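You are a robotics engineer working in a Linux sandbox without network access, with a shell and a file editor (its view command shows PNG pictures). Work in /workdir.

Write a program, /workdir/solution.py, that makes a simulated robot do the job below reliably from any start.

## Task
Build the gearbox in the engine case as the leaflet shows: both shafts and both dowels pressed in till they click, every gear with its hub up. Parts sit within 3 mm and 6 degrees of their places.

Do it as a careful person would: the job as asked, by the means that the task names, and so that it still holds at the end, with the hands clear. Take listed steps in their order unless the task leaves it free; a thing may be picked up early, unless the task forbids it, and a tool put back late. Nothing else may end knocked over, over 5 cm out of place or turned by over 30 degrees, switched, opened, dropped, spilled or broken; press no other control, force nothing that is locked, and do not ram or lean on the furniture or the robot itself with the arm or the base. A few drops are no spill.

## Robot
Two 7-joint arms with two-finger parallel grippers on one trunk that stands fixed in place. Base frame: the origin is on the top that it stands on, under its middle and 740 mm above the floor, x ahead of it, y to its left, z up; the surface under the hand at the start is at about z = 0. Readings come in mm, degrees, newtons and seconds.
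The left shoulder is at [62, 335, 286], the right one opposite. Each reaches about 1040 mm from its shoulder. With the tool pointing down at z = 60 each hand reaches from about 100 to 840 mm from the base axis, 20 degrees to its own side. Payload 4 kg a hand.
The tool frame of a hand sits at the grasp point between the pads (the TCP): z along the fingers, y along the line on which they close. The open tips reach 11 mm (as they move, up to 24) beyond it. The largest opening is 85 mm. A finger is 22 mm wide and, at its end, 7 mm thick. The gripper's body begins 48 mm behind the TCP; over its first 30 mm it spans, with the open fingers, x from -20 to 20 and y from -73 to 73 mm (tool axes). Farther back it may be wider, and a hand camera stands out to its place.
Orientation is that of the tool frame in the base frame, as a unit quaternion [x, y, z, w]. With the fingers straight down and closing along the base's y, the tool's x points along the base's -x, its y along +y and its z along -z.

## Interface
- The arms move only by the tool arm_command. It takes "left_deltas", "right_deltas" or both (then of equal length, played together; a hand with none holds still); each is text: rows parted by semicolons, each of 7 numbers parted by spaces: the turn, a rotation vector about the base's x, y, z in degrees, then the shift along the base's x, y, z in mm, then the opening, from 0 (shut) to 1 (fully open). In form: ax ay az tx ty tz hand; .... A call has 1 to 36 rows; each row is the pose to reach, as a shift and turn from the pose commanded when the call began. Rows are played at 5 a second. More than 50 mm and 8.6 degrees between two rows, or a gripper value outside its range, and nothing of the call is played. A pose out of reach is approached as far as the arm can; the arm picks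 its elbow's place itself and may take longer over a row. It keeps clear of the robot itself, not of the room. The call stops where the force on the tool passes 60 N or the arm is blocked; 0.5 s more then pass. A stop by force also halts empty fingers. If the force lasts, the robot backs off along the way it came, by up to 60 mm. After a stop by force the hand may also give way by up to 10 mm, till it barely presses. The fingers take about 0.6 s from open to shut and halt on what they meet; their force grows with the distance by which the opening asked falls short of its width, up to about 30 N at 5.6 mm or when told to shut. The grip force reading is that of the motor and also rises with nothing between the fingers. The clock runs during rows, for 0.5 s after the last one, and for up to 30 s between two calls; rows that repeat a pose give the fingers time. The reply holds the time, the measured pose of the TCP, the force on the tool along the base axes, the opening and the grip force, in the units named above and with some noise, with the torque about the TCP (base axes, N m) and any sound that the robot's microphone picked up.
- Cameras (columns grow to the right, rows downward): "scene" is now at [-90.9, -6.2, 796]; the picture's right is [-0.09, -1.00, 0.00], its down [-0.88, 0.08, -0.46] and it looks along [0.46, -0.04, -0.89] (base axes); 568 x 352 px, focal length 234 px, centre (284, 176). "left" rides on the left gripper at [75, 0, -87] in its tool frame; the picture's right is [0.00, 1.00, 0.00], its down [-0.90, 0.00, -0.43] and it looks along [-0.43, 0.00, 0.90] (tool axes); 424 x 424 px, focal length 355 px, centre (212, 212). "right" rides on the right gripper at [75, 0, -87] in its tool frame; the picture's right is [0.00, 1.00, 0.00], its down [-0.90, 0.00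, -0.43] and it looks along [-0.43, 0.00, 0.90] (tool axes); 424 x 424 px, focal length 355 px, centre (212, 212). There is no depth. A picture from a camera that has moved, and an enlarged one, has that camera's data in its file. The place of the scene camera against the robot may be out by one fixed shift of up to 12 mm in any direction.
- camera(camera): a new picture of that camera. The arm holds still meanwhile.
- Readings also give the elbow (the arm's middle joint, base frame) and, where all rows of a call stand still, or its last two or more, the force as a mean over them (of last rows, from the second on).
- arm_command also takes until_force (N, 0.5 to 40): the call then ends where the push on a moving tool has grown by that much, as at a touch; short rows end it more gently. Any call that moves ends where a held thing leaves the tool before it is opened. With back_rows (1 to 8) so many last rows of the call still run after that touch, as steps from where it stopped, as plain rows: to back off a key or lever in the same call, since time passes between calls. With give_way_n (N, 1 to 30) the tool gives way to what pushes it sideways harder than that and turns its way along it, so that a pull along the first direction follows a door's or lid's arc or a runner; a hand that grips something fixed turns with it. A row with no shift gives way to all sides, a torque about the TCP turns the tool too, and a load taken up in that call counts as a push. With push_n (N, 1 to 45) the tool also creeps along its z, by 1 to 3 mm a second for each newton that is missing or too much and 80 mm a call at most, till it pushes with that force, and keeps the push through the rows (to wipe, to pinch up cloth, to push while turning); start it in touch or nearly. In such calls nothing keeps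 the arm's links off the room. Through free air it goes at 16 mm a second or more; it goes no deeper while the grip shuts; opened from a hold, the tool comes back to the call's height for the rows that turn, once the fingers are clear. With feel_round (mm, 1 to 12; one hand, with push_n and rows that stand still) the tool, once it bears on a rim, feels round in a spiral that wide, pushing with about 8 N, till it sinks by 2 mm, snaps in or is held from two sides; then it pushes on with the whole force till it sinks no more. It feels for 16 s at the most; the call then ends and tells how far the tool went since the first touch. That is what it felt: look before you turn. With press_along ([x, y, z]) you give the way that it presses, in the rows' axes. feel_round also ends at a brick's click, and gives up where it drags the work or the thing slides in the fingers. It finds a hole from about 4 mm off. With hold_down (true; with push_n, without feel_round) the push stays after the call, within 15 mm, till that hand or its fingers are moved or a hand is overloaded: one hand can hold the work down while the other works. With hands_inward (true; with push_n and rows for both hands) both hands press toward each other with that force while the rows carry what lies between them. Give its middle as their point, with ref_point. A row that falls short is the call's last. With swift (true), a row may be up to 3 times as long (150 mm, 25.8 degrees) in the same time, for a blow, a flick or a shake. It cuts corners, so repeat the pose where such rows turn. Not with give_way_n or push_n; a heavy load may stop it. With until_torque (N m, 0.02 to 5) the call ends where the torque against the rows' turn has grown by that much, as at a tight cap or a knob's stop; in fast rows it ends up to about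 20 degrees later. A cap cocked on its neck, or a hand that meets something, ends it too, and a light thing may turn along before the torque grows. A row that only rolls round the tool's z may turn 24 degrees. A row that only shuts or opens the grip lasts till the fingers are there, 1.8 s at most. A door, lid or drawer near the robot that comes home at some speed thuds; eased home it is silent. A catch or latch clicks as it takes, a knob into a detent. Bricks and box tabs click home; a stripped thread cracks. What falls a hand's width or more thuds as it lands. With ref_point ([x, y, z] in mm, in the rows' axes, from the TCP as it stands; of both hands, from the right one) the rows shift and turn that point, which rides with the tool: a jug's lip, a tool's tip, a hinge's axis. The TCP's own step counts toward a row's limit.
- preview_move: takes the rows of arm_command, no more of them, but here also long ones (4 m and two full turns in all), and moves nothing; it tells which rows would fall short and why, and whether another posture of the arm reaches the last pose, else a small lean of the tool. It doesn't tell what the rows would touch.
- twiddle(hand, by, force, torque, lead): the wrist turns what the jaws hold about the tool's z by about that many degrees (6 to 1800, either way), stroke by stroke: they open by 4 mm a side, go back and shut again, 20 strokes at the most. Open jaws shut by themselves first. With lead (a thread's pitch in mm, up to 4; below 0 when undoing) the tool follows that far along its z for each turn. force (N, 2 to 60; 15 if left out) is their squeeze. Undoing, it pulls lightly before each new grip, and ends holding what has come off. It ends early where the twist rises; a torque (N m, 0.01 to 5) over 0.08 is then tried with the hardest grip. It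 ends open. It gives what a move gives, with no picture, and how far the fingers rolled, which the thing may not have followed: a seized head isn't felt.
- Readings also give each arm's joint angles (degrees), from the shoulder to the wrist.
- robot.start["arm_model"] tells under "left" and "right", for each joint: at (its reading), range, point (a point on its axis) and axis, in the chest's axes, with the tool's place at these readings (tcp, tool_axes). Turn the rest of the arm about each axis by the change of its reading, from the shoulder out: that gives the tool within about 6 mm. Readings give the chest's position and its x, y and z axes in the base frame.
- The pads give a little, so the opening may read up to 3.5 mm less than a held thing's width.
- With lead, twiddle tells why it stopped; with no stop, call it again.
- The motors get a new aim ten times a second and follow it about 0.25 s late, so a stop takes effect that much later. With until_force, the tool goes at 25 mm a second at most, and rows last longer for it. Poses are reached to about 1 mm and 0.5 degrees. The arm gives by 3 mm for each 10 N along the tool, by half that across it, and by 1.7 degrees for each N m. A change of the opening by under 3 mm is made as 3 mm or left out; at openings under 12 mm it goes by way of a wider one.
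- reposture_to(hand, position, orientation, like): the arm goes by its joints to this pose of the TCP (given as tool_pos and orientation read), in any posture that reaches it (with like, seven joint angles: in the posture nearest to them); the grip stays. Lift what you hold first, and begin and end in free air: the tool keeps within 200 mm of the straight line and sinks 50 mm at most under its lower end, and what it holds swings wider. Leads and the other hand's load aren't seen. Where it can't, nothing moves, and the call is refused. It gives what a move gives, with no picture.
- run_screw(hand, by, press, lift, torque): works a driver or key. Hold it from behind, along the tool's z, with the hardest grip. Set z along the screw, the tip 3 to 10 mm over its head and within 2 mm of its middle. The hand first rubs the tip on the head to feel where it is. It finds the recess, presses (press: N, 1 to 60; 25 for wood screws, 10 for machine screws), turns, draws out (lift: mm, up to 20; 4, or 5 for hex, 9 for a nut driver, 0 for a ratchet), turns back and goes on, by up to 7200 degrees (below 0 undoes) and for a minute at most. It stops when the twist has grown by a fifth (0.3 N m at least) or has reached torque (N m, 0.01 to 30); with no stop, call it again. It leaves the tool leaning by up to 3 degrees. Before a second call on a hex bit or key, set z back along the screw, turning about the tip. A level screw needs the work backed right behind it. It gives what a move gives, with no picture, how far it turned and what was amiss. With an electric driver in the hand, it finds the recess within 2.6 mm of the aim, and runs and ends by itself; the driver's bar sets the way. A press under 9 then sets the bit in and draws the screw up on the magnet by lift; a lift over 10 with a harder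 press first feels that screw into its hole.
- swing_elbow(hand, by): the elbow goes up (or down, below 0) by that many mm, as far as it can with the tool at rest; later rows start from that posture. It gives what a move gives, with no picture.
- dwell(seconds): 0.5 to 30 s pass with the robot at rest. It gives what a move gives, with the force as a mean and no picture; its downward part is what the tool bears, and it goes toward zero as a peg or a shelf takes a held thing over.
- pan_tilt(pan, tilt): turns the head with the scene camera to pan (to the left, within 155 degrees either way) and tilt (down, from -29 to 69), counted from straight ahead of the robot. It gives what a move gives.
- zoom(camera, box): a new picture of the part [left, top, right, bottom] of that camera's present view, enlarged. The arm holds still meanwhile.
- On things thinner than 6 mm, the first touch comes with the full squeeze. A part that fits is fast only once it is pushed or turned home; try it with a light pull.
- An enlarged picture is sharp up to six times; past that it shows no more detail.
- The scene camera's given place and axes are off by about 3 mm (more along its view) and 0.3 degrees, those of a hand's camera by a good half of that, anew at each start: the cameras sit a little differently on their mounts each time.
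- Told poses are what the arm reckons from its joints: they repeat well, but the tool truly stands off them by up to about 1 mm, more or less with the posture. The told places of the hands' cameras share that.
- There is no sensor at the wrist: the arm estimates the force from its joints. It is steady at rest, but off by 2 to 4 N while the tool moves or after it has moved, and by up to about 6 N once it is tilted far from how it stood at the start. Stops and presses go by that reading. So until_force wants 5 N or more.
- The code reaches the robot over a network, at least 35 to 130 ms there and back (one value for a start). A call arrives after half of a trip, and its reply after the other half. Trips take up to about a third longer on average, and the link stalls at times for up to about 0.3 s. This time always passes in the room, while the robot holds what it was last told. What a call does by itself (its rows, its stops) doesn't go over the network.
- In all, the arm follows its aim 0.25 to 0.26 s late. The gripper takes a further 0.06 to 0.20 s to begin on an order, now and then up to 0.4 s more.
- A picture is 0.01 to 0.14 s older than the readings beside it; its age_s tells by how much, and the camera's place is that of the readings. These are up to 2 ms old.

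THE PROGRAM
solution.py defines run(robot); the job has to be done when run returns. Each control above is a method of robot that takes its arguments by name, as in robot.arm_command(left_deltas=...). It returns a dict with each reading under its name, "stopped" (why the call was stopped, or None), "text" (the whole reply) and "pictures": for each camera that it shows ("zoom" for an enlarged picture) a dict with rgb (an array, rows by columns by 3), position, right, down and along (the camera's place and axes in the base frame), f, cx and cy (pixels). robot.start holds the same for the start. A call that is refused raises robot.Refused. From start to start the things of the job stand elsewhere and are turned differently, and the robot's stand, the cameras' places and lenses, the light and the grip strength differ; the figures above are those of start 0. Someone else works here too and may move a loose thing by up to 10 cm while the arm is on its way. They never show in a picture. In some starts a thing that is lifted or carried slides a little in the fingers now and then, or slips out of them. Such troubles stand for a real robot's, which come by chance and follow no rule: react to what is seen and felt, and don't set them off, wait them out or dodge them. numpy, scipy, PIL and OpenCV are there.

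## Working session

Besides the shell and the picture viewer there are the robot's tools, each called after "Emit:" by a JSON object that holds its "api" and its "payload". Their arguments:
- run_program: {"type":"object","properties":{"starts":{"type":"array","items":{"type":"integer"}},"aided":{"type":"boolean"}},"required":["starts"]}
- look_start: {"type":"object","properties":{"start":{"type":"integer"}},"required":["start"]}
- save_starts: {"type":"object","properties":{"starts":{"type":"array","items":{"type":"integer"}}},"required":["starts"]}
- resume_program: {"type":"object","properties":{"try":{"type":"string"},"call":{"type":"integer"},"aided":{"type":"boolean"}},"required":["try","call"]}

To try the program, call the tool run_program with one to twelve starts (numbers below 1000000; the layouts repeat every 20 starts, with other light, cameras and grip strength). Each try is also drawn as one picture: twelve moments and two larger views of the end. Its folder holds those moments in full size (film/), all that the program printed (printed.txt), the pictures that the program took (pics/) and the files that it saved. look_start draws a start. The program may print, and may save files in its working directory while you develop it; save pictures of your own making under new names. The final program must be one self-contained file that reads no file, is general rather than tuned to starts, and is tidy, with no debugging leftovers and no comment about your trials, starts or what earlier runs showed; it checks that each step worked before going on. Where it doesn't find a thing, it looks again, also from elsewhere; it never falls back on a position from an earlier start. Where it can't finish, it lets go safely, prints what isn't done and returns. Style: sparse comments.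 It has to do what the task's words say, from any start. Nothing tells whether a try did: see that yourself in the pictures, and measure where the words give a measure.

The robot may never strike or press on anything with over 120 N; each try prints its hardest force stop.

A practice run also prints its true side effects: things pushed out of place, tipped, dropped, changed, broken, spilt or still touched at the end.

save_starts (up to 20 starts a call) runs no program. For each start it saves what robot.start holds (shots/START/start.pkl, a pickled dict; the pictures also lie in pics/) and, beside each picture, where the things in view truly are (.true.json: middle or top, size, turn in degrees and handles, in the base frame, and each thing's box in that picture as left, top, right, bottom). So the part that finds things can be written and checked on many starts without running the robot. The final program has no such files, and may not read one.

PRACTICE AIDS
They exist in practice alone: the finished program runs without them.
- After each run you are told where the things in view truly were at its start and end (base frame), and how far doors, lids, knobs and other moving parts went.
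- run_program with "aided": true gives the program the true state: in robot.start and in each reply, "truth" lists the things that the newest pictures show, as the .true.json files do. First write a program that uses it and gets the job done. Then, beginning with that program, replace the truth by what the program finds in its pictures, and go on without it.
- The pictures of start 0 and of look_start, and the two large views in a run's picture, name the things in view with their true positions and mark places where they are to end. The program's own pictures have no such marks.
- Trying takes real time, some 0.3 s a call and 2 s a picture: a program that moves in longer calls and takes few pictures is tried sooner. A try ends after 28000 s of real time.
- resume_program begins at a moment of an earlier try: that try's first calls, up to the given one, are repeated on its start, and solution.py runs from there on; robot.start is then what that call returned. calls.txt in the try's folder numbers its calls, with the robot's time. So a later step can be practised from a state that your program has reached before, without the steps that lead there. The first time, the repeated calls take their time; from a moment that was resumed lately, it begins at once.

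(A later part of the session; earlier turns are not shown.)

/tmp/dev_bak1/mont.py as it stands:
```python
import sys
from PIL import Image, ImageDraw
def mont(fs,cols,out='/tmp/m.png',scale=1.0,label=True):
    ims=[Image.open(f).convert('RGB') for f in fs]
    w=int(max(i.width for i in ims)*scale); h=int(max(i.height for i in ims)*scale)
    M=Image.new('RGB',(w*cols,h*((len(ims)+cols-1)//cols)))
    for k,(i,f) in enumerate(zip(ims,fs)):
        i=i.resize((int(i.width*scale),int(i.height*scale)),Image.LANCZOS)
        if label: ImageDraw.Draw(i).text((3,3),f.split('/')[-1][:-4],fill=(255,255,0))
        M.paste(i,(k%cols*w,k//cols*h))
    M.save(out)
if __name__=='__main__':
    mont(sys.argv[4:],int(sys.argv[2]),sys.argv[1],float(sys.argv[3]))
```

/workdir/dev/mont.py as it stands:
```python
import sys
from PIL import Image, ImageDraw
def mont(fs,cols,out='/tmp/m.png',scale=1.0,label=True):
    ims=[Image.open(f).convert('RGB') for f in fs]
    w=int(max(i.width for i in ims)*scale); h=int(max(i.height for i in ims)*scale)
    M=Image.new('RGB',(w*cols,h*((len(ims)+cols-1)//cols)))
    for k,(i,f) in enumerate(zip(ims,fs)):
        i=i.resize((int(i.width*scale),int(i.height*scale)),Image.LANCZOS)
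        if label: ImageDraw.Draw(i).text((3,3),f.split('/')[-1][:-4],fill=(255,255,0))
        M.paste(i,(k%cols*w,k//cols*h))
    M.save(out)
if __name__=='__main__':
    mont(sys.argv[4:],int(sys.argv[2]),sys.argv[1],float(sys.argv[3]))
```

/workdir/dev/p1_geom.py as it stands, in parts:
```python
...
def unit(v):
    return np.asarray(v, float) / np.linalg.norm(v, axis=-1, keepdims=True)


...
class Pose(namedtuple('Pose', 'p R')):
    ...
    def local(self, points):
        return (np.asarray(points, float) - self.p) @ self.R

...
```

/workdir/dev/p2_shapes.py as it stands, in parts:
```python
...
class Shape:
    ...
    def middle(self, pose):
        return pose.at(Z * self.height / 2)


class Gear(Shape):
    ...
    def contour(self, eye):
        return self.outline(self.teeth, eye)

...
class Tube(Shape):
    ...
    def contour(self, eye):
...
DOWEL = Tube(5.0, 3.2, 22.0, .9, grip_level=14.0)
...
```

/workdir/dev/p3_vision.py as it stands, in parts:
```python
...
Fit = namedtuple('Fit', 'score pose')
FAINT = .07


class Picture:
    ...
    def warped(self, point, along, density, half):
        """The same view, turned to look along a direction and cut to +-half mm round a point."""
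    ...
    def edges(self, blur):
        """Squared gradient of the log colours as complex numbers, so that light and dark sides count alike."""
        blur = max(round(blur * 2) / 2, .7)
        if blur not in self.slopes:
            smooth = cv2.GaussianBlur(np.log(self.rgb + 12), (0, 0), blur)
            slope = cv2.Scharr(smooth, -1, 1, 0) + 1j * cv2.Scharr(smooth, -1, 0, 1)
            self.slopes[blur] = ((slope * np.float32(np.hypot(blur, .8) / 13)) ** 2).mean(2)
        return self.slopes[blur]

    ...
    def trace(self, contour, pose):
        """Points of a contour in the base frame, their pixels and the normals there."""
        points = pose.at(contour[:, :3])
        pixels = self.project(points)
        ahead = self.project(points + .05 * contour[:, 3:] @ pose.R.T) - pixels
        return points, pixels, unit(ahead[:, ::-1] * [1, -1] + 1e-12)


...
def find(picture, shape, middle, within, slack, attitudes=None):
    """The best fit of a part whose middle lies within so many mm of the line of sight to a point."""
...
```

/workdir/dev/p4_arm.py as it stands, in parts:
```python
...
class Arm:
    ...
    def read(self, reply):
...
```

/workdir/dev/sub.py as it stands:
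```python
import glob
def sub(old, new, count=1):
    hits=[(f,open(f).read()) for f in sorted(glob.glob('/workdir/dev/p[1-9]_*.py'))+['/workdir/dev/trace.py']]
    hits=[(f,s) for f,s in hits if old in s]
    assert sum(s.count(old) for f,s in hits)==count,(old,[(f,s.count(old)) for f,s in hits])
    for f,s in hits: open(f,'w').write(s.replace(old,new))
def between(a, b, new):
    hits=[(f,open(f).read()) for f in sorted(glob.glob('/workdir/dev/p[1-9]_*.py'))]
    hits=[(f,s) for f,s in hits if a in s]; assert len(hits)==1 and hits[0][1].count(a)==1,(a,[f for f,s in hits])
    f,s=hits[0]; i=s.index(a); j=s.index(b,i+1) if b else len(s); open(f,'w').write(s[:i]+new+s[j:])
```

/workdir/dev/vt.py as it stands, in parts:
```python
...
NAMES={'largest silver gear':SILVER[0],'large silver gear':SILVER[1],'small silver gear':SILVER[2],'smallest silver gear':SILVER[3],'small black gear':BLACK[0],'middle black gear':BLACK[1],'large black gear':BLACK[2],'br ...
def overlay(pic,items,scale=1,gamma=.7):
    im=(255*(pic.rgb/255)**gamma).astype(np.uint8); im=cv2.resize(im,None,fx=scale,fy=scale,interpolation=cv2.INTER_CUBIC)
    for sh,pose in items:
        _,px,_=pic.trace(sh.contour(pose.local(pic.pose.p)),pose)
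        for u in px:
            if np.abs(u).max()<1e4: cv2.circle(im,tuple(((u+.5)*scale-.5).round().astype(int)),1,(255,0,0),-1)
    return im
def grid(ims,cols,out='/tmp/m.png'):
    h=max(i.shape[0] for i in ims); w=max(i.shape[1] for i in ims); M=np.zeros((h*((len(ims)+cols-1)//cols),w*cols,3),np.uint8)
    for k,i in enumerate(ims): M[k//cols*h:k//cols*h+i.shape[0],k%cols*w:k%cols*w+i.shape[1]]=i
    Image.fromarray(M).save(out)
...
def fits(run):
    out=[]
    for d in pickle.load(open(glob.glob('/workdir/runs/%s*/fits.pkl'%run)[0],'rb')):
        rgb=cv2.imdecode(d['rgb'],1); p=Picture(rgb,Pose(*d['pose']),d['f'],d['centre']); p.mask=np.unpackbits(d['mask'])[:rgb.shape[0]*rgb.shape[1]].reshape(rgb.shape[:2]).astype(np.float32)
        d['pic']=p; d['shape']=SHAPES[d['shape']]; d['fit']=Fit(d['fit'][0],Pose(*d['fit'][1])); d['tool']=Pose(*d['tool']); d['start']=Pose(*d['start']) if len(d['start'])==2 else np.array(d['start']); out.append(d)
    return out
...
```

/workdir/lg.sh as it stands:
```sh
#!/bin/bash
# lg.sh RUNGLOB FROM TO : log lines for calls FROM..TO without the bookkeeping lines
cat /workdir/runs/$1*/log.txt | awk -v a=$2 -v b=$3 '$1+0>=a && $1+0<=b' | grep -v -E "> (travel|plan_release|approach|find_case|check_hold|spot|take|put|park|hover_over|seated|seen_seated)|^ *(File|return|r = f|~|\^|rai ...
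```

Emit:
{"api": "run_program", "payload": {"starts": [1,2,3,4,5,6], "aided": true}}

```text
start 1: the program ran to its end; ended at 605 s after 409 calls; force stops 0; side effects: gb dowel is still touched; picture: runs/019_start1/film.png
truly, at the start (base frame, mm): largest silver gear middle [223.0, 175.0, 20.0], turned -73.0 degrees; small black gear middle [384.0, -223.0, 20.0], turned -66.0 degrees; large silver gear middle [427.0, 305.0, 20.0], turned 36.0 degrees; middle black gear middle [185.0, -326.0, 8.0], turned -21.0 degrees; small silver gear middle [475.0, 84.0, 20.0], turned -78.0 degrees; large black gear middle [180.0, -84.0, 8.0], turned 13.0 degrees; smallest silver gear middle [269.0, 288.0, 20.0], turned -101.0 degrees; black main shaft middle [440.0, -230.0, 71.0], turned -90.0 degrees; silver countershaft middle [440.0, -290.0, 71.0], turned -90.0 degrees; hollow dowel middle [461.0, -137.0, 17.0], turned 101.0 degrees; hollow dowel middle [424.0, -31.0, 18.0], turned -73.0 degrees; left engine case middle [321.0, -40.0, 27.0], turned -90.0 degrees; gearbox parts board middle [350.0, -40.0, 15.0], turned -90.0 degrees; gearbox leaflet middle [618.0, -31.0, 133.0], turned -90.0 degrees
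truly, at the end (base frame, mm): largest silver gear middle [325.0, -103.0, 44.0], turned -76.0 degrees; small black gear middle [325.0, -62.0, 60.0], turned -94.0 degrees; large silver gear middle [325.0, -103.0, 60.0], turned -9.0 degrees; middle black gear middle [325.0, -61.0, 76.0], turned 69.0 degrees; small silver gear middle [325.0, -103.0, 76.0], turned -123.0 degrees; large black gear middle [325.0, -62.0, 92.0], turned 88.0 degrees; smallest silver gear middle [325.0, -103.0, 92.0], turned -176.0 degrees; black main shaft middle [325.0, -62.0, 75.0], turned -60.0 degrees; hollow dowel middle [367.0, -136.0, 85.0], turned 122.0 degrees; hollow dowel middle [291.0, 47.0, 41.0], turned -113.0 degrees; left engine case middle [321.0, -40.0, 27.0], turned -90.0 degrees; gearbox parts board middle [350.0, -40.0, 15.0], turned -90.0 degrees; gearbox leaflet middle [618.0, -31.0, 133.0], turned -90.0 degrees
SystemError: too many troubles
fitted 11, 409 calls, sim 604 s, real 345 s ['304:case is not where it was', '319:case is not where it was', '334:case is not where it was', '349:case is not where it was', '364:case is not where it was', '379:case is not where it was', '394:case is not where it was', '409:case is not where it was']

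start 2: the program ran to its end; ended at 597 s after 431 calls; force stops 0; side effects: gb dowel is still touched; picture: runs/019_start2/film.png
truly, at the start (base frame, mm): largest silver gear middle [237.0, 308.0, 20.0], turned 127.0 degrees; small black gear middle [475.0, 150.0, 20.0], turned 147.0 degrees; large silver gear middle [296.0, 426.0, 15.0], turned -55.0 degrees; middle black gear middle [196.0, -278.0, 8.0], turned -45.0 degrees; small silver gear middle [457.0, 35.0, 20.0], turned 3.0 degrees; large black gear middle [180.0, -62.0, 8.0], turned -147.0 degrees; smallest silver gear middle [197.0, 181.0, 8.0], turned 133.0 degrees; bronze bush middle [476.0, -248.0, 18.0], turned -88.0 degrees; black main shaft middle [440.0, -130.0, 71.0], turned -90.0 degrees; silver countershaft middle [440.0, -190.0, 71.0], turned -90.0 degrees; hollow dowel middle [411.0, 203.0, 17.0], turned 169.0 degrees; gearbox leaflet middle [616.0, 7.0, 133.0], turned -91.0 degrees; left engine case middle [321.0, 60.0, 27.0], turned -90.0 degrees; gearbox parts board middle [350.0, 60.0, 15.0], turned -90.0 degrees; orange shop t-shirt middle [407.0, 633.0, 44.0], its own corners (two of the hem, then the upper outer ends) [[399.0, 727.0, 3.0], [426.0, 623.0, 2.0], [279.0, 714.0, 12.0], [467.0, 702.0, 1.0]], the middle of its top edge [375.0, 523.0, 5.0], 12% lying open
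truly, at the end (base frame, mm): largest silver gear middle [325.0, -3.0, 44.0], turned 71.0 degrees; small black gear middle [325.0, 38.0, 60.0], turned 134.0 degrees; large silver gear middle [325.0, -3.0, 60.0], turned -119.0 degrees; middle black gear middle [325.0, 38.0, 76.0], turned 31.0 degrees; small silver gear middle [325.0, -3.0, 76.0], turned -12.0 degrees; large black gear middle [325.0, 38.0, 92.0], turned 138.0 degrees; smallest silver gear middle [326.0, -3.0, 92.0], turned 43.0 degrees; bronze bush middle [325.0, -3.0, 105.0], turned -103.0 degrees; black main shaft middle [325.0, 38.0, 75.0], turned -44.0 degrees; silver countershaft middle [325.0, -3.0, 75.0], turned -75.0 degrees; hollow dowel middle [368.0, -36.0, 85.0], turned 121.0 degrees; hollow dowel middle [291.0, 147.0, 41.0], turned -159.0 degrees; left engine case middle [321.0, 60.0, 27.0], turned -90.0 degrees; gearbox parts board middle [350.0, 60.0, 15.0], turned -90.0 degrees; gearbox leaflet middle [616.0, 7.0, 133.0], turned -91.0 degrees
SystemError: too many troubles
fitted 11, 431 calls, sim 596 s, real 349 s ['319:case is not where it was', '335:case is not where it was', '351:case is not where it was', '367:case is not where it was', '383:case is not where it was', '399:case is not where it was', '415:case is not where it was', '431:case is not where it was']

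start 3: the program ran to its end; ended at 310 s after 225 calls; force stops 0; side effects: none; picture: runs/019_start3/film.png
truly, at the start (base frame, mm): largest silver gear middle [127.0, 121.0, 8.0], turned 13.0 degrees; small black gear middle [248.0, -228.0, 20.0], turned -175.0 degrees; large silver gear middle [405.0, 318.0, 17.0], turned 160.0 degrees; middle black gear middle [205.0, -357.0, 20.0], turned -38.0 degrees; small silver gear middle [313.0, 138.0, 20.0], turned -112.0 degrees; large black gear middle [150.0, -121.0, 14.0], turned -84.0 degrees; smallest silver gear middle [149.0, 266.0, 8.0], turned 57.0 degrees; bronze bush middle [271.0, -373.0, 18.0], turned 36.0 degrees; black main shaft middle [390.0, -230.0, 71.0], turned -90.0 degrees; silver countershaft middle [390.0, -290.0, 71.0], turned -90.0 degrees; hollow dowel middle [364.0, 109.0, 17.0], turned -90.0 degrees; hollow dowel middle [429.0, -157.0, 17.0], turned -159.0 degrees; gearbox leaflet middle [565.0, -91.0, 133.0], turned -90.0 degrees; gearbox parts board middle [300.0, -40.0, 15.0], turned -90.0 degrees; left engine case middle [271.0, -40.0, 27.0], turned -90.0 degrees
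truly, at the end (base frame, mm): largest silver gear middle [275.0, -103.0, 44.0], turned -52.0 degrees; large silver gear middle [275.0, -103.0, 60.0], turned 129.0 degrees; middle black gear middle [275.0, -62.0, 76.0], turned 37.0 degrees; small silver gear middle [275.0, -103.0, 76.0], turned -143.0 degrees; large black gear middle [150.0, -121.0, 14.0], turned -84.0 degrees; smallest silver gear middle [149.0, 266.0, 8.0], turned 57.0 degrees; bronze bush middle [271.0, -373.0, 18.0], turned 36.0 degrees; black main shaft middle [275.0, -62.0, 75.0], turned -60.0 degrees; silver countershaft middle [275.0, -103.0, 75.0], turned -44.0 degrees; hollow dowel middle [364.0, 109.0, 17.0], turned -90.0 degrees; orange shop t-shirt middle [357.0, 533.0, 44.0], its own corners (two of the hem, then the upper outer ends) [[349.0, 627.0, 3.0], [376.0, 523.0, 2.0], [229.0, 614.0, 12.0], [417.0, 602.0, 1.0]], the middle of its top edge [326.0, 423.0, 5.0], 12% lying open; left engine case middle [271.0, -40.0, 27.0], turned -90.0 degrees
SystemError: too many troubles
fitted 7, 225 calls, sim 310 s, real 204 s ['169:a place is out of reach', '177:a place is out of reach', '185:a place is out of reach', '193:a place is out of reach', '201:a place is out of reach', '209:a place is out of reach', '217:a place is out of reach', '225:a place is out of reach']

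start 4: the program ran to its end; ended at 533 s after 328 calls; force stops 0; side effects: none; picture: runs/019_start4/film.png
truly, at the start (base frame, mm): largest silver gear middle [235.0, 286.0, 20.0], turned -122.0 degrees; small black gear middle [449.0, 34.0, 20.0], turned 32.0 degrees; large silver gear middle [430.0, 296.0, 20.0], turned -16.0 degrees; middle black gear middle [183.0, -326.0, 8.0], turned 73.0 degrees; small silver gear middle [469.0, 101.0, 20.0], turned 113.0 degrees; large black gear middle [199.0, -107.0, 14.0], turned -139.0 degrees; smallest silver gear middle [191.0, 185.0, 8.0], turned -30.0 degrees; bronze bush middle [204.0, -418.0, 6.0], turned 160.0 degrees; black main shaft middle [440.0, -230.0, 71.0], turned -90.0 degrees; silver countershaft middle [440.0, -290.0, 71.0], turned -90.0 degrees; hollow dowel middle [310.0, 118.0, 17.0], turned 146.0 degrees; hollow dowel middle [501.0, 177.0, 5.0], turned 177.0 degrees; left engine case middle [321.0, -40.0, 27.0], turned -90.0 degrees; gearbox parts board middle [350.0, -40.0, 15.0], turned -90.0 degrees; gearbox leaflet middle [621.0, 4.0, 133.0], turned -87.0 degrees
truly, at the end (base frame, mm): largest silver gear middle [325.0, -103.0, 44.0], turned 134.0 degrees; small black gear middle [325.0, -62.0, 60.0], turned -13.0 degrees; large silver gear middle [325.0, -103.0, 60.0], turned -62.0 degrees; small silver gear middle [325.0, -103.0, 76.0], turned 97.0 degrees; large black gear middle [325.0, -62.0, 92.0], turned -51.0 degrees; smallest silver gear middle [325.0, -103.0, 92.0], turned -119.0 degrees; bronze bush middle [325.0, -103.0, 105.0], turned -119.0 degrees; black main shaft middle [325.0, -62.0, 75.0], turned -60.0 degrees; silver countershaft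 middle [325.0, -103.0, 75.0], turned -45.0 degrees; hollow dowel middle [291.0, 47.0, 41.0], turned 125.0 degrees; hollow dowel middle [389.0, 180.0, 17.0], turned 165.0 degrees; gearbox leaflet middle [621.0, 4.0, 133.0], turned -87.0 degrees; gearbox parts board middle [350.0, -40.0, 15.0], turned -90.0 degrees; left engine case middle [321.0, -40.0, 27.0], turned -90.0 degrees
SystemError: too many troubles
fitted 11, 328 calls, sim 533 s, real 282 s ['303:no way to take second dowel', '322:no free way for left arm', '323:no free way for left arm', '324:no free way for left arm', '325:no free way for left arm', '326:no free way for left arm', '327:no free way for left arm', '328:no free way for left arm']

start 5: the program ran to its end; ended at 272 s after 195 calls; force stops 0; side effects: none; picture: runs/019_start5/film.png
truly, at the start (base frame, mm): largest silver gear middle [144.0, 133.0, 14.0], turned -160.0 degrees; small black gear middle [306.0, -141.0, 20.0], turned -180.0 degrees; large silver gear middle [394.0, 325.0, 20.0], turned 13.0 degrees; middle black gear middle [162.0, -321.0, 16.0], turned 68.0 degrees; small silver gear middle [390.0, -100.0, 20.0], turned -51.0 degrees; large black gear middle [150.0, -91.0, 14.0], turned 67.0 degrees; smallest silver gear middle [159.0, 214.0, 15.0], turned 48.0 degrees; black main shaft middle [390.0, -180.0, 71.0], turned -90.0 degrees; silver countershaft middle [390.0, -240.0, 71.0], turned -90.0 degrees; hollow dowel middle [373.0, 134.0, 18.0], turned 75.0 degrees; gearbox leaflet middle [558.0, 21.0, 133.0], turned -94.0 degrees; gearbox parts board middle [300.0, 10.0, 15.0], turned -90.0 degrees; left engine case middle [271.0, 10.0, 27.0], turned -90.0 degrees
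truly, at the end (base frame, mm): largest silver gear middle [275.0, -53.0, 44.0], turned 126.0 degrees; small black gear middle [275.0, -12.0, 60.0], turned 165.0 degrees; large silver gear middle [275.0, -53.0, 60.0], turned -43.0 degrees; middle black gear middle [162.0, -321.0, 16.0], turned 68.0 degrees; small silver gear middle [275.0, -53.0, 76.0], turned -65.0 degrees; large black gear middle [150.0, -91.0, 14.0], turned 67.0 degrees; smallest silver gear middle [159.0, 214.0, 15.0], turned 48.0 degrees; bronze bush middle [243.0, -380.0, 6.0], turned -27.0 degrees; black main shaft middle [275.0, -12.0, 75.0], turned -60.0 degrees; silver countershaft middle [275.0, -53.0, 75.0], turned -30.0 degrees; hollow dowel middle [374.0, 134.0, 18.0], turned 75.0 degrees; orange shop t-shirt middle [357.0, 583.0, 44.0], its own corners (two of the hem, then the upper outer ends) [[349.0, 677.0, 3.0], [376.0, 573.0, 2.0], [229.0, 664.0, 12.0], [417.0, 652.0, 1.0]], the middle of its top edge [326.0, 473.0, 5.0], 12% lying open
SystemError: too many troubles
fitted 6, 195 calls, sim 271 s, real 184 s ['136:a place is out of reach', '147:a place is out of reach', '155:a place is out of reach', '163:a place is out of reach', '171:a place is out of reach', '179:a place is out of reach', '187:a place is out of reach', '195:a place is out of reach']

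start 6: the program ran to its end; ended at 156 s after 120 calls; force stops 0; side effects: none; picture: runs/019_start6/film.png
truly, at the start (base frame, mm): largest silver gear middle [175.0, 319.0, 20.0], turned 154.0 degrees; small black gear middle [440.0, 88.0, 15.0], turned 49.0 degrees; large silver gear middle [200.0, 437.0, 8.0], turned -54.0 degrees; middle black gear middle [194.0, -245.0, 20.0], turned 138.0 degrees; small silver gear middle [423.0, 176.0, 20.0], turned 103.0 degrees; large black gear middle [121.0, -70.0, 8.0], turned 12.0 degrees; smallest silver gear middle [134.0, 196.0, 8.0], turned 145.0 degrees; bronze bush middle [351.0, -172.0, 18.0], turned 95.0 degrees; black main shaft middle [390.0, -130.0, 71.0], turned -90.0 degrees; silver countershaft middle [390.0, -190.0, 71.0], turned -90.0 degrees; hollow dowel middle [392.0, 229.0, 17.0], turned -38.0 degrees; hollow dowel middle [422.0, -162.0, 17.0], turned 177.0 degrees; gearbox leaflet middle [575.0, 47.0, 133.0], turned -88.0 degrees; gearbox parts board middle [300.0, 60.0, 15.0], turned -90.0 degrees; left engine case middle [271.0, 60.0, 27.0], turned -90.0 degrees; orange shop t-shirt middle [358.0, 633.0, 44.0], its own corners (two of the hem, then the upper outer ends) [[350.0, 727.0, 3.0], [376.0, 623.0, 2.0], [229.0, 714.0, 12.0], [417.0, 702.0, 1.0]], the middle of its top edge [326.0, 523.0, 5.0], 12% lying open
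truly, at the end (base frame, mm): largest silver gear middle [175.0, 319.0, 20.0], turned 154.0 degrees; small black gear middle [440.0, 88.0, 15.0], turned 49.0 degrees; large silver gear middle [200.0, 437.0, 8.0], turned -54.0 degrees; middle black gear middle [194.0, -245.0, 20.0], turned 138.0 degrees; small silver gear middle [423.0, 176.0, 20.0], turned 103.0 degrees; large black gear middle [121.0, -70.0, 8.0], turned 12.0 degrees; smallest silver gear middle [134.0, 196.0, 8.0], turned 145.0 degrees; bronze bush middle [351.0, -172.0, 18.0], turned 95.0 degrees; black main shaft middle [275.0, 38.0, 75.0], turned -44.0 degrees; silver countershaft middle [275.0, -3.0, 75.0], turned -75.0 degrees; hollow dowel middle [392.0, 229.0, 17.0], turned -38.0 degrees; orange shop t-shirt middle [358.0, 633.0, 44.0], its own corners (two of the hem, then the upper outer ends) [[350.0, 727.0, 3.0], [376.0, 623.0, 2.0], [229.0, 714.0, 12.0], [417.0, 702.0, 1.0]], the middle of its top edge [326.0, 523.0, 5.0], 12% lying open; left engine case middle [271.0, 60.0, 27.0], turned -90.0 degrees; gearbox parts board middle [300.0, 60.0, 15.0], turned -90.0 degrees
SystemError: too many troubles
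fitted 2, 120 calls, sim 156 s, real 131 s ['61:a place is out of reach', '72:a place is out of reach', '80:a place is out of reach', '88:a place is out of reach', '96:a place is out of reach', '104:a place is out of reach', '112:a place is out of reach', '120:a place is out of reach']
```

```bash
cd /workdir && ./lg.sh 019_start1 300 304 150; ./lg.sh 019_start4 296 323 150 | grep -v -E "^ *[0-9]+ [0-9.]+ (large|small|middle|bronze|first|case)"; ls runs/019_start1/film | head -20; python3 dev/mont.py /tmp/m.png 3 1 runs/019_start1/o303* runs/019_start1/o304* runs/019_start6/film/$(ls runs/019_start6/film | tail -1)
```

```text
300 485.2 . arm l [349.1 218.7 90.5] az-0 t0.2 F [ 1.2 1.2 -0.4] w 9.9 
300 485.2 = fit 1.5 [ 366.4 -136.3 67.4] open 22
301 488.3 . rep l [ 365.9 -136.8 110.6] az-15 t0.2 F [ 1.4 -1. 0. ] w 9.9 
302 489.3 . arm l [ 366.4 -136.4 110.5] az-15 t0.2 F [ 1.3 -0.7 -0.4] w 9.9 
303 489.3 ~ refine 0.36 [324.3 -62.1 25.7] moved [ 0. -0.5 -0. ] tilt 0.2
304 489.3 ~ refine 0.69 [325.4 -62. 27. ] moved [0.9 1.5 0. ] tilt 0.3
304 489.3 ~ refine 0.36 [324.9 -62.4 26.9] moved [-0.5 -0.4 -0.1] tilt 0.3
304 489.3 TROUBLE the case is not where it was
304 489.3 > recover 
304 489.3 > survey 
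296 493.5 . arm r [379.6 151. 81.5] az74 t44.9 F [1.3 0.7 0.7] w 44.4 
297 493.5 ~ find 0.43 [390.6 179.3 15.3] moved [ 2.5 -0.6 -1.6] tilt 88.1
298 493.5 ~ find 0.62 [388.7 181.1 11.1] moved [ 1.4 3.6 -4.9] tilt 83.8
298 493.5 ~ find 0.65 [511.5 195.6 17.2] moved [-0.5 -5.1 1.2] tilt 83.2
298 493.5 = False TRUE [389.0, 180.0, 17.0] t90 err [130.7 18.8 -10.7]
299 498.2 . rep r [ 523.4 -272.6 153. ] az20 t25.5 F [ 0.9 1.4 -2.1] w 44.4 
300 501.1 . rep r [ 289.5 -440.3 229.7] az-25 t0.2 F [-0.6 1.6 -0.8] w 44.4 
301 502.1 . arm r [ 289.9 -440.5 229.7] az-25 t0.1 F [-0.4 1.4 -0.8] w 44.4 
302 505.1 . arm l [505.3 202.3 189.7] az-15 t0.3 F [ 0.4 -0.6 -1.3] w 21.6 
303 505.1 ~ find 0.61 [527.1 208.8 6. ] moved [ 7.4 10.1 -0.3] tilt 83.5
303 505.1 = True TRUE [389.0, 180.0, 17.0] t90 err [138.1 28.8 -10.8]
303 505.1 TROUBLE no way to take the second dowel
303 505.1 > recover 
304 507.7 . arm l [505.1 202.7 189.7] az-15 t0.3 F [ 0.2 -0.6 -1.3] w 31.5 
304 507.7 > survey 
305 510.1 . rep l [289.8 439.9 229.7] az25 t0.1 F [ 0.5 -0.7 -0.9] w 31.5 
306 511.1 . arm l [290.1 439.8 229.6] az25 t0.1 F [ 0.6 -0.7 -1.1] w 31.5 
313 512.2 second dowel (array([527.1, 208.8, 6.2]), 83)
314 517.9 . arm l [516.3 219. 189.9] az-45 t0.3 F [-0.3 -0.1 -1.5] w 31.5 
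315 517.9 ~ find 0.54 [526.3 210.6 3.3] moved [-0.9 1.8 -2.9] tilt 87.2
316 517.9 ~ find 0.48 [527.8 104.7 21.6] moved [3. 5.9 5.6] tilt 92.6
316 517.9 = False TRUE [389.0, 180.0, 17.0] t90 err [136.3 -79.2 -11.5]
317 521.2 . arm l [517.4 113.6 189.5] az-60 t0.3 F [-0.2 0. -1.5] w 31.5 
318 521.2 ~ find 0.40 [532. 100.2 7.4] moved [ 6.7 -0.6 1.9] tilt 89.3
319 521.2 ~ find 0.45 [529.7 18.8 15.1] moved [ 4.4 2.6 -0.9] tilt 89.7
319 521.2 = False TRUE [389.0, 180.0, 17.0] t90 err [ 139.8 -162.4 -11.9]
320 524.4 . arm l [524.6 31.6 229.4] az-75 t0.2 F [-0.3 -0.1 -0.9] w 31.5 
321 524.4 ~ find 0.34 [535.7 9.3 4.1] moved [ 7. -8.3 -1. ] tilt 86.1
322 524.4 ~ find 0.48 [620.2 -42.1 17.1] moved [5.3 0.3 1.1] tilt 7.5
322 524.4 = False TRUE [389.0, 180.0, 17.0] t90 err [ 232.7 -222.2 -5.4]
322 524.4 TROUBLE no free way for the left arm
322 524.4 > recover 
323 526.8 . arm l [524.8 32.2 230. ] az-75 t0.0 F [-0.4 -0.3 -0.7] w 41.7 
323 526.8 > survey 
323 526.8 TROUBLE no free way for the left arm
323 526.8 > recover 
00_0s.png
01_26s.png
02_69s.png
03_95s.png
04_122s.png
05_153s.png
06_200s.png
07_252s.png
08_314s.png
09_392s.png
10_514s.png
11_605s.png
```

View /tmp/m.png

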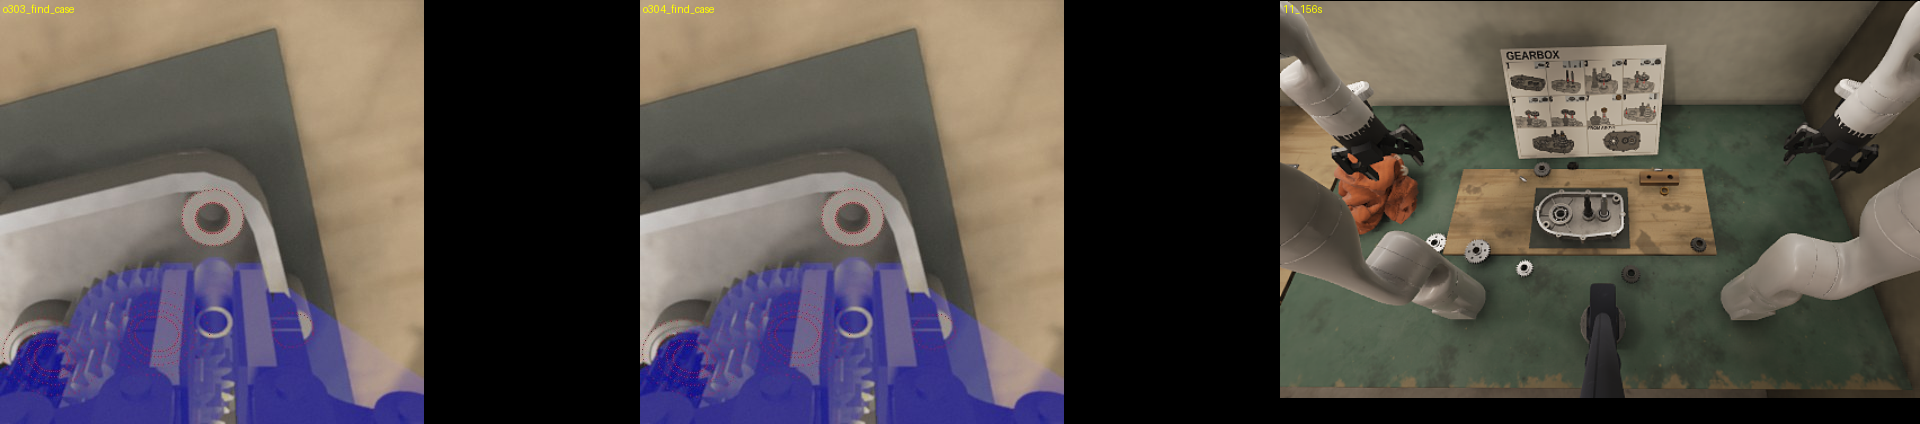

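```bash
cd /workdir && cat > /tmp/b2.py <<'EOF'
exec(open('/workdir/dev/vt.py').read())
ims=[]
for run in ('019_start4','018_start0','019_start1'):
  for d in fits(run):
    if d['shape'] is DOWEL and d['fn'] in('find','polish') and (run=='019_start4' and d['n']<=316 or d['where']=='spot'):
        p=d['pic']; m=DOWEL.middle(d['fit'].pose)
        v=p.warped(m,unit(m-p.pose.p),5,17); im=overlay(v,[(DOWEL,d['fit'].pose)],1)
        raw=(255*(v.rgb/255)**.7).astype(np.uint8); im=raw.copy()
        _,px,_=v.trace(DOWEL.contour(d['fit'].pose.local(v.pose.p)),d['fit'].pose)
        for u in px.round().astype(int):
            if 0<=u.min() and u.max()<len(im): im[u[1],u[0]]=(255,0,0)
        cv2.putText(im,'%s %d %s %.2f'%(run[-1],d['n'],d['where'][:4],d['fit'].score),(2,12),0,.42,(255,255,0)); ims.append(im)
print(len(ims)); grid(ims[:36],9)
EOF
python3 /tmp/b2.py
```

```text
34
```

View /tmp/m.png

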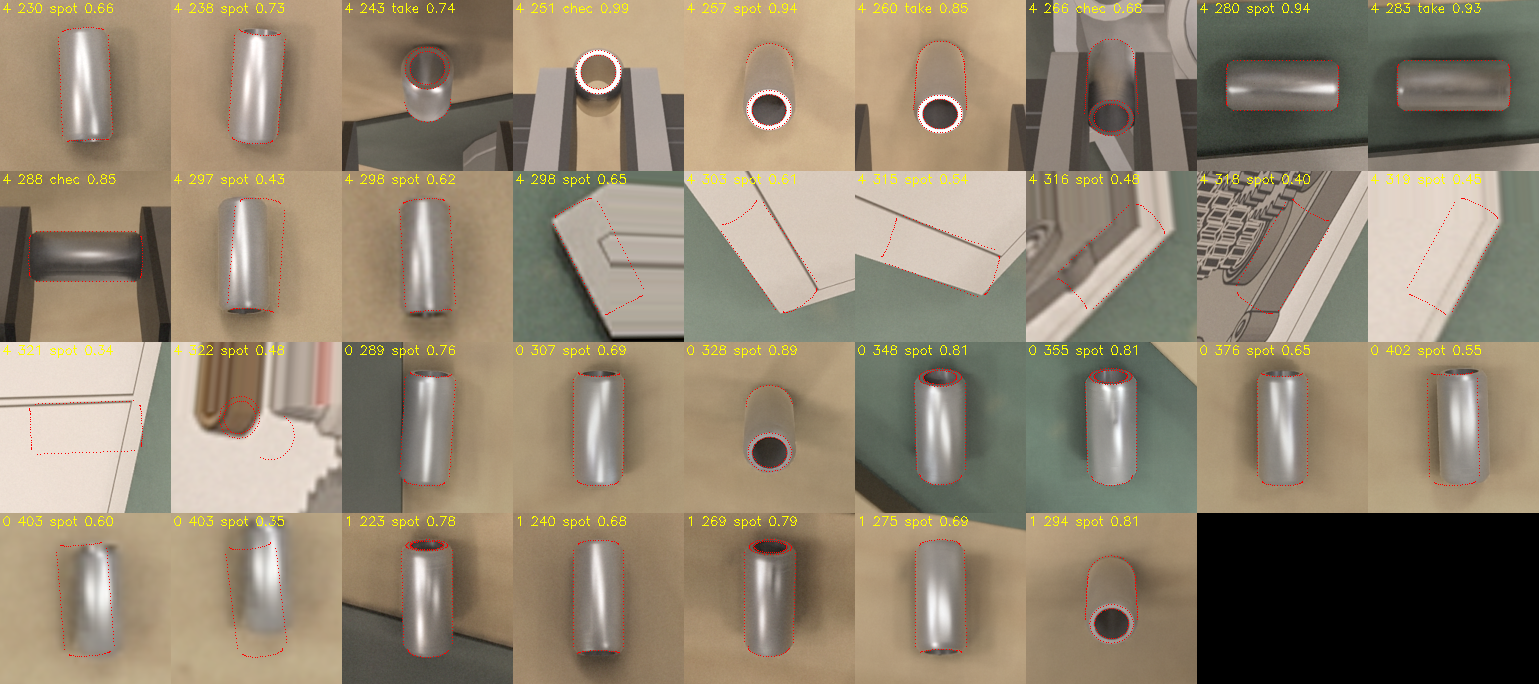

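```bash
cd /workdir && cat > /tmp/b3.py <<'EOF'
exec(open('/workdir/dev/vt.py').read())
K=1
def edges(self, blur):
    blur = max(round(blur * 2) / 2, .7)
    if blur not in self.slopes:
        logs=np.log(self.rgb + 12); m=logs.mean(2,keepdims=True)
        smooth = cv2.GaussianBlur(m+K*(logs-m), (0, 0), blur)
        slope = cv2.Scharr(smooth, -1, 1, 0) + 1j * cv2.Scharr(smooth, -1, 0, 1)
        self.slopes[blur] = ((slope * np.float32(np.hypot(blur, .8) / 13)) ** 2).mean(2)
    return self.slopes[blur]
Picture.edges=edges
D=[d for run in ('019_start4','018_start0','019_start1','019_start2') for d in fits(run) if d['where']=='spot' and d['fn']=='find']
def tr(d,m):
    nm=[n for n,s in NAMES.items() if s is d['shape']][0]; c=[np.array(t['centre']) for t in d['truth'] if t['name']==nm]
    return min(c,key=lambda c:np.linalg.norm(c-m)) if c else np.zeros(3)
rng=np.random.default_rng(0)
for K in (1,2.5,4,6):
    good=[];bad=[];oth=[]
    for d in D:
        p=d['pic']; p.slopes={}; t=tr(d,d['start'])
        if d['shape'] is not DOWEL and len(oth)>=14: continue
        f=find(p,d['shape'],d['start'],14,[4,4,2,5,5,5]); m=d['shape'].middle(f.pose); e=np.linalg.norm(np.cross(m-t,unit(t-p.pose.p)))
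        if d['shape'] is not DOWEL: oth.append(f.score)
        elif np.linalg.norm(t-d['start'])<20: good.append((f.score,e))
        else: bad.append(f.score)
    g=np.array(good); print('K',K,'true',np.sort(g[:,0])[:12],'med %.2f'%np.median(g[:,0]),'err',np.sort(g[:,1])[-6:],'\n   false',np.sort(bad)[-5:],'others',np.sort(oth)[[0,1,2,7]])
EOF
python3 /tmp/b3.py
```

```text
K 1 true [0.43 0.55 0.6  0.6  0.61 0.65 0.66 0.66 0.67 0.68 0.69 0.69] med 0.75 err [1.51 1.52 1.77 1.83 2.29 2.33] 
   false [0.47 0.54 0.61 0.63 0.65] others [0.72 0.72 0.78 0.85]
K 2.5 true [0.66 0.66 0.76 0.77 0.78 0.78 0.78 0.78 0.79 0.8  0.8  0.8 ] med 0.83 err [1.11 1.17 1.4  1.46 1.52 1.81] 
   false [0.46 0.55 0.61 0.65 0.65] others [0.79 0.81 0.81 0.88]
K 4 true [0.71 0.72 0.8  0.81 0.81 0.82 0.82 0.83 0.84 0.84 0.84 0.84] med 0.86 err [1.12 1.14 1.19 1.48 1.52 1.84] 
   false [0.46 0.55 0.61 0.65 0.68] others [0.79 0.82 0.84 0.9 ]
K 6 true [0.71 0.73 0.75 0.8  0.84 0.84 0.84 0.85 0.85 0.85 0.86 0.87] med 0.88 err [1.04 1.2  1.2  1.49 1.53 1.86] 
   false [0.45 0.55 0.61 0.65 0.69] others [0.79 0.83 0.86 0.91]
```

```bash
cd /workdir && cat /tmp/a8.py; cat > /tmp/e.py <<'EOF'
exec(open('/workdir/dev/sub.py').read())
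sub('''            smooth = cv2.GaussianBlur(np.log(self.rgb + 12), (0, 0), blur)
''','''            logs = np.log(self.rgb + 12)
            smooth = cv2.GaussianBlur(logs + HUE_WEIGHT * (logs - logs.mean(2, keepdims=True)), (0, 0), blur)
''')
sub("FAINT = .07\n","FAINT, HUE_WEIGHT = .07, 2.5\n")
EOF
python3 /tmp/e.py; ls runs/*/survey.pkl | wc -l; ls runs/*/mosaic0[12]*.pkl | wc -l
```

```text
exec(open('/workdir/dev/vt.py').read())
for n,pic,T in surveys():
    if len(sys.argv)>1 and str(n) not in sys.argv: continue
    t0=time.time(); B=Bench(); b=B.find_board(pic)
    tc=[np.array(t['centre']) for t in T if t['name']=='left engine case'][0]
    off=b.pose.p-[tc[0]+29,tc[1],0]; pic.pose=pic.pose.shifted(-off); B.board=b.pose.shifted(-off)
    B.case=B.find_case(pic).pose; B.leaflet=B.find_leaflet(pic).pose
    miss=B.scan(pic,B.board.p,(480,240),B.parts); s=''
    for p in B.parts:
        tr=[t for t in T if t['name']==(p.name if p.shape is not DOWEL else 'hollow dowel')]
        if p.pose is None: s+=' MISS:'+p.name; continue
        m=p.shape.middle(p.pose)
        if not tr: s+=' ?'; continue
        t=min(tr,key=lambda t:np.linalg.norm(m-t['centre'])); d=np.linalg.norm(m-t['centre']); dt=abs(tilt_of(p.pose)-t['tilt']); dt=min(dt,abs(180-tilt_of(p.pose)-t['tilt'])) if p.shape.two_way else dt
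        s+=' %.0f'%d+('(t%.0f)'%dt if dt>6 else '')
    print(n,'%.0fs'%(time.time()-t0),s,*[x[:2].round() for x in B.suspects])
    if len(sys.argv)>1: Image.fromarray(overlay(pic,[(p.shape,p.pose) for p in B.parts if p.pose is not None],1,1)).save('/tmp/m.png')
11
14
```

```bash
cd /workdir && sed 's/^for n,pic,T/HUE_WEIGHT=0\nfor n,pic,T/' /tmp/a8.py > /tmp/a8b.py; (python3 /tmp/a8b.py > /tmp/o1.txt &  python3 /tmp/a8.py > /tmp/o2.txt; wait); cat /tmp/o1.txt; echo; cat /tmp/o2.txt
```

```text
20 10s  1 2 1 1 0 1 1 0 1 2 0 2
21 8s  1 1 1 1 1 0 1 1 1 1 0 1
22 13s  1 2 1 1 1 0 2 1 1 1 4 4
23 20s  1 1 0 0 0 0 0 0 1 0 1 MISS:second dowel [ 382. -209.] [305. 429.] [154. 235.] [322. 301.] [ 172. -385.] [368. 307.] [ 236. -380.] [ 422. -387.]
24 8s  2 3 3 3 1 2 3 2 1 3 1 8
25 11s  1 1 1 1 1 1 1 1 1 1 1 1
26 15s  0 1 1 MISS:large silver gear MISS:small black gear 1 1 1 0 1 1 1 [439.  90.] [215. 417.] [ 384. -108.] [307. 529.] [ 395. -218.] [ 203. -282.] [422. 142.] [373. 540.]
27 18s  1 1 16(t33) 1 1 1 1 1 1 1 3(t10) 1
28 13s  1 1 1 1 1 1 1 1 1 1 2 1
29 13s  0 1 0 1 0 0 0 1 2 1 3 0
30 17s  1 1 MISS:largest silver gear 1 1 1 1 1 1 1 1 0 [204. 378.] [171. 388.] [195. 418.] [439. -57.] [492. 548.] [352. 578.] [419. 590.] [ 445. -169.]

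20 10s  1 2 1 1 0 1 1 0 1 2 0 2
21 9s  1 1 1 1 1 1 1 1 1 1 1 1
22 11s  1 1 1 1 1 0 2 1 1 1 1 1
23 19s  0 1 0 1 0 0 0 0 1 0 0 0
24 9s  2 3 3 3 1 2 3 2 1 3 1 3
25 12s  1 1 1 1 1 1 1 2 1 1 1 1
26 15s  0 1 1 MISS:large silver gear MISS:small black gear 0 1 1 0 0 0 1 [429.  85.] [216. 416.] [ 383. -108.] [306. 530.] [ 393. -216.] [ 204. -280.] [321. 400.] [ 419. -286.]
27 17s  1 1 16(t33) 1 1 1 1 1 1 1 1 1
28 9s  1 1 1 1 1 1 1 1 1 1 1 0
29 13s  0 1 0 1 0 0 1 1 0 1 1 0
30 13s  1 1 MISS:largest silver gear 1 1 1 1 1 1 1 0 1 [203. 377.] [171. 390.] [438. -56.] [193. 417.] [352. 579.] [492. 548.] [ 445. -169.] [371. 450.]
```

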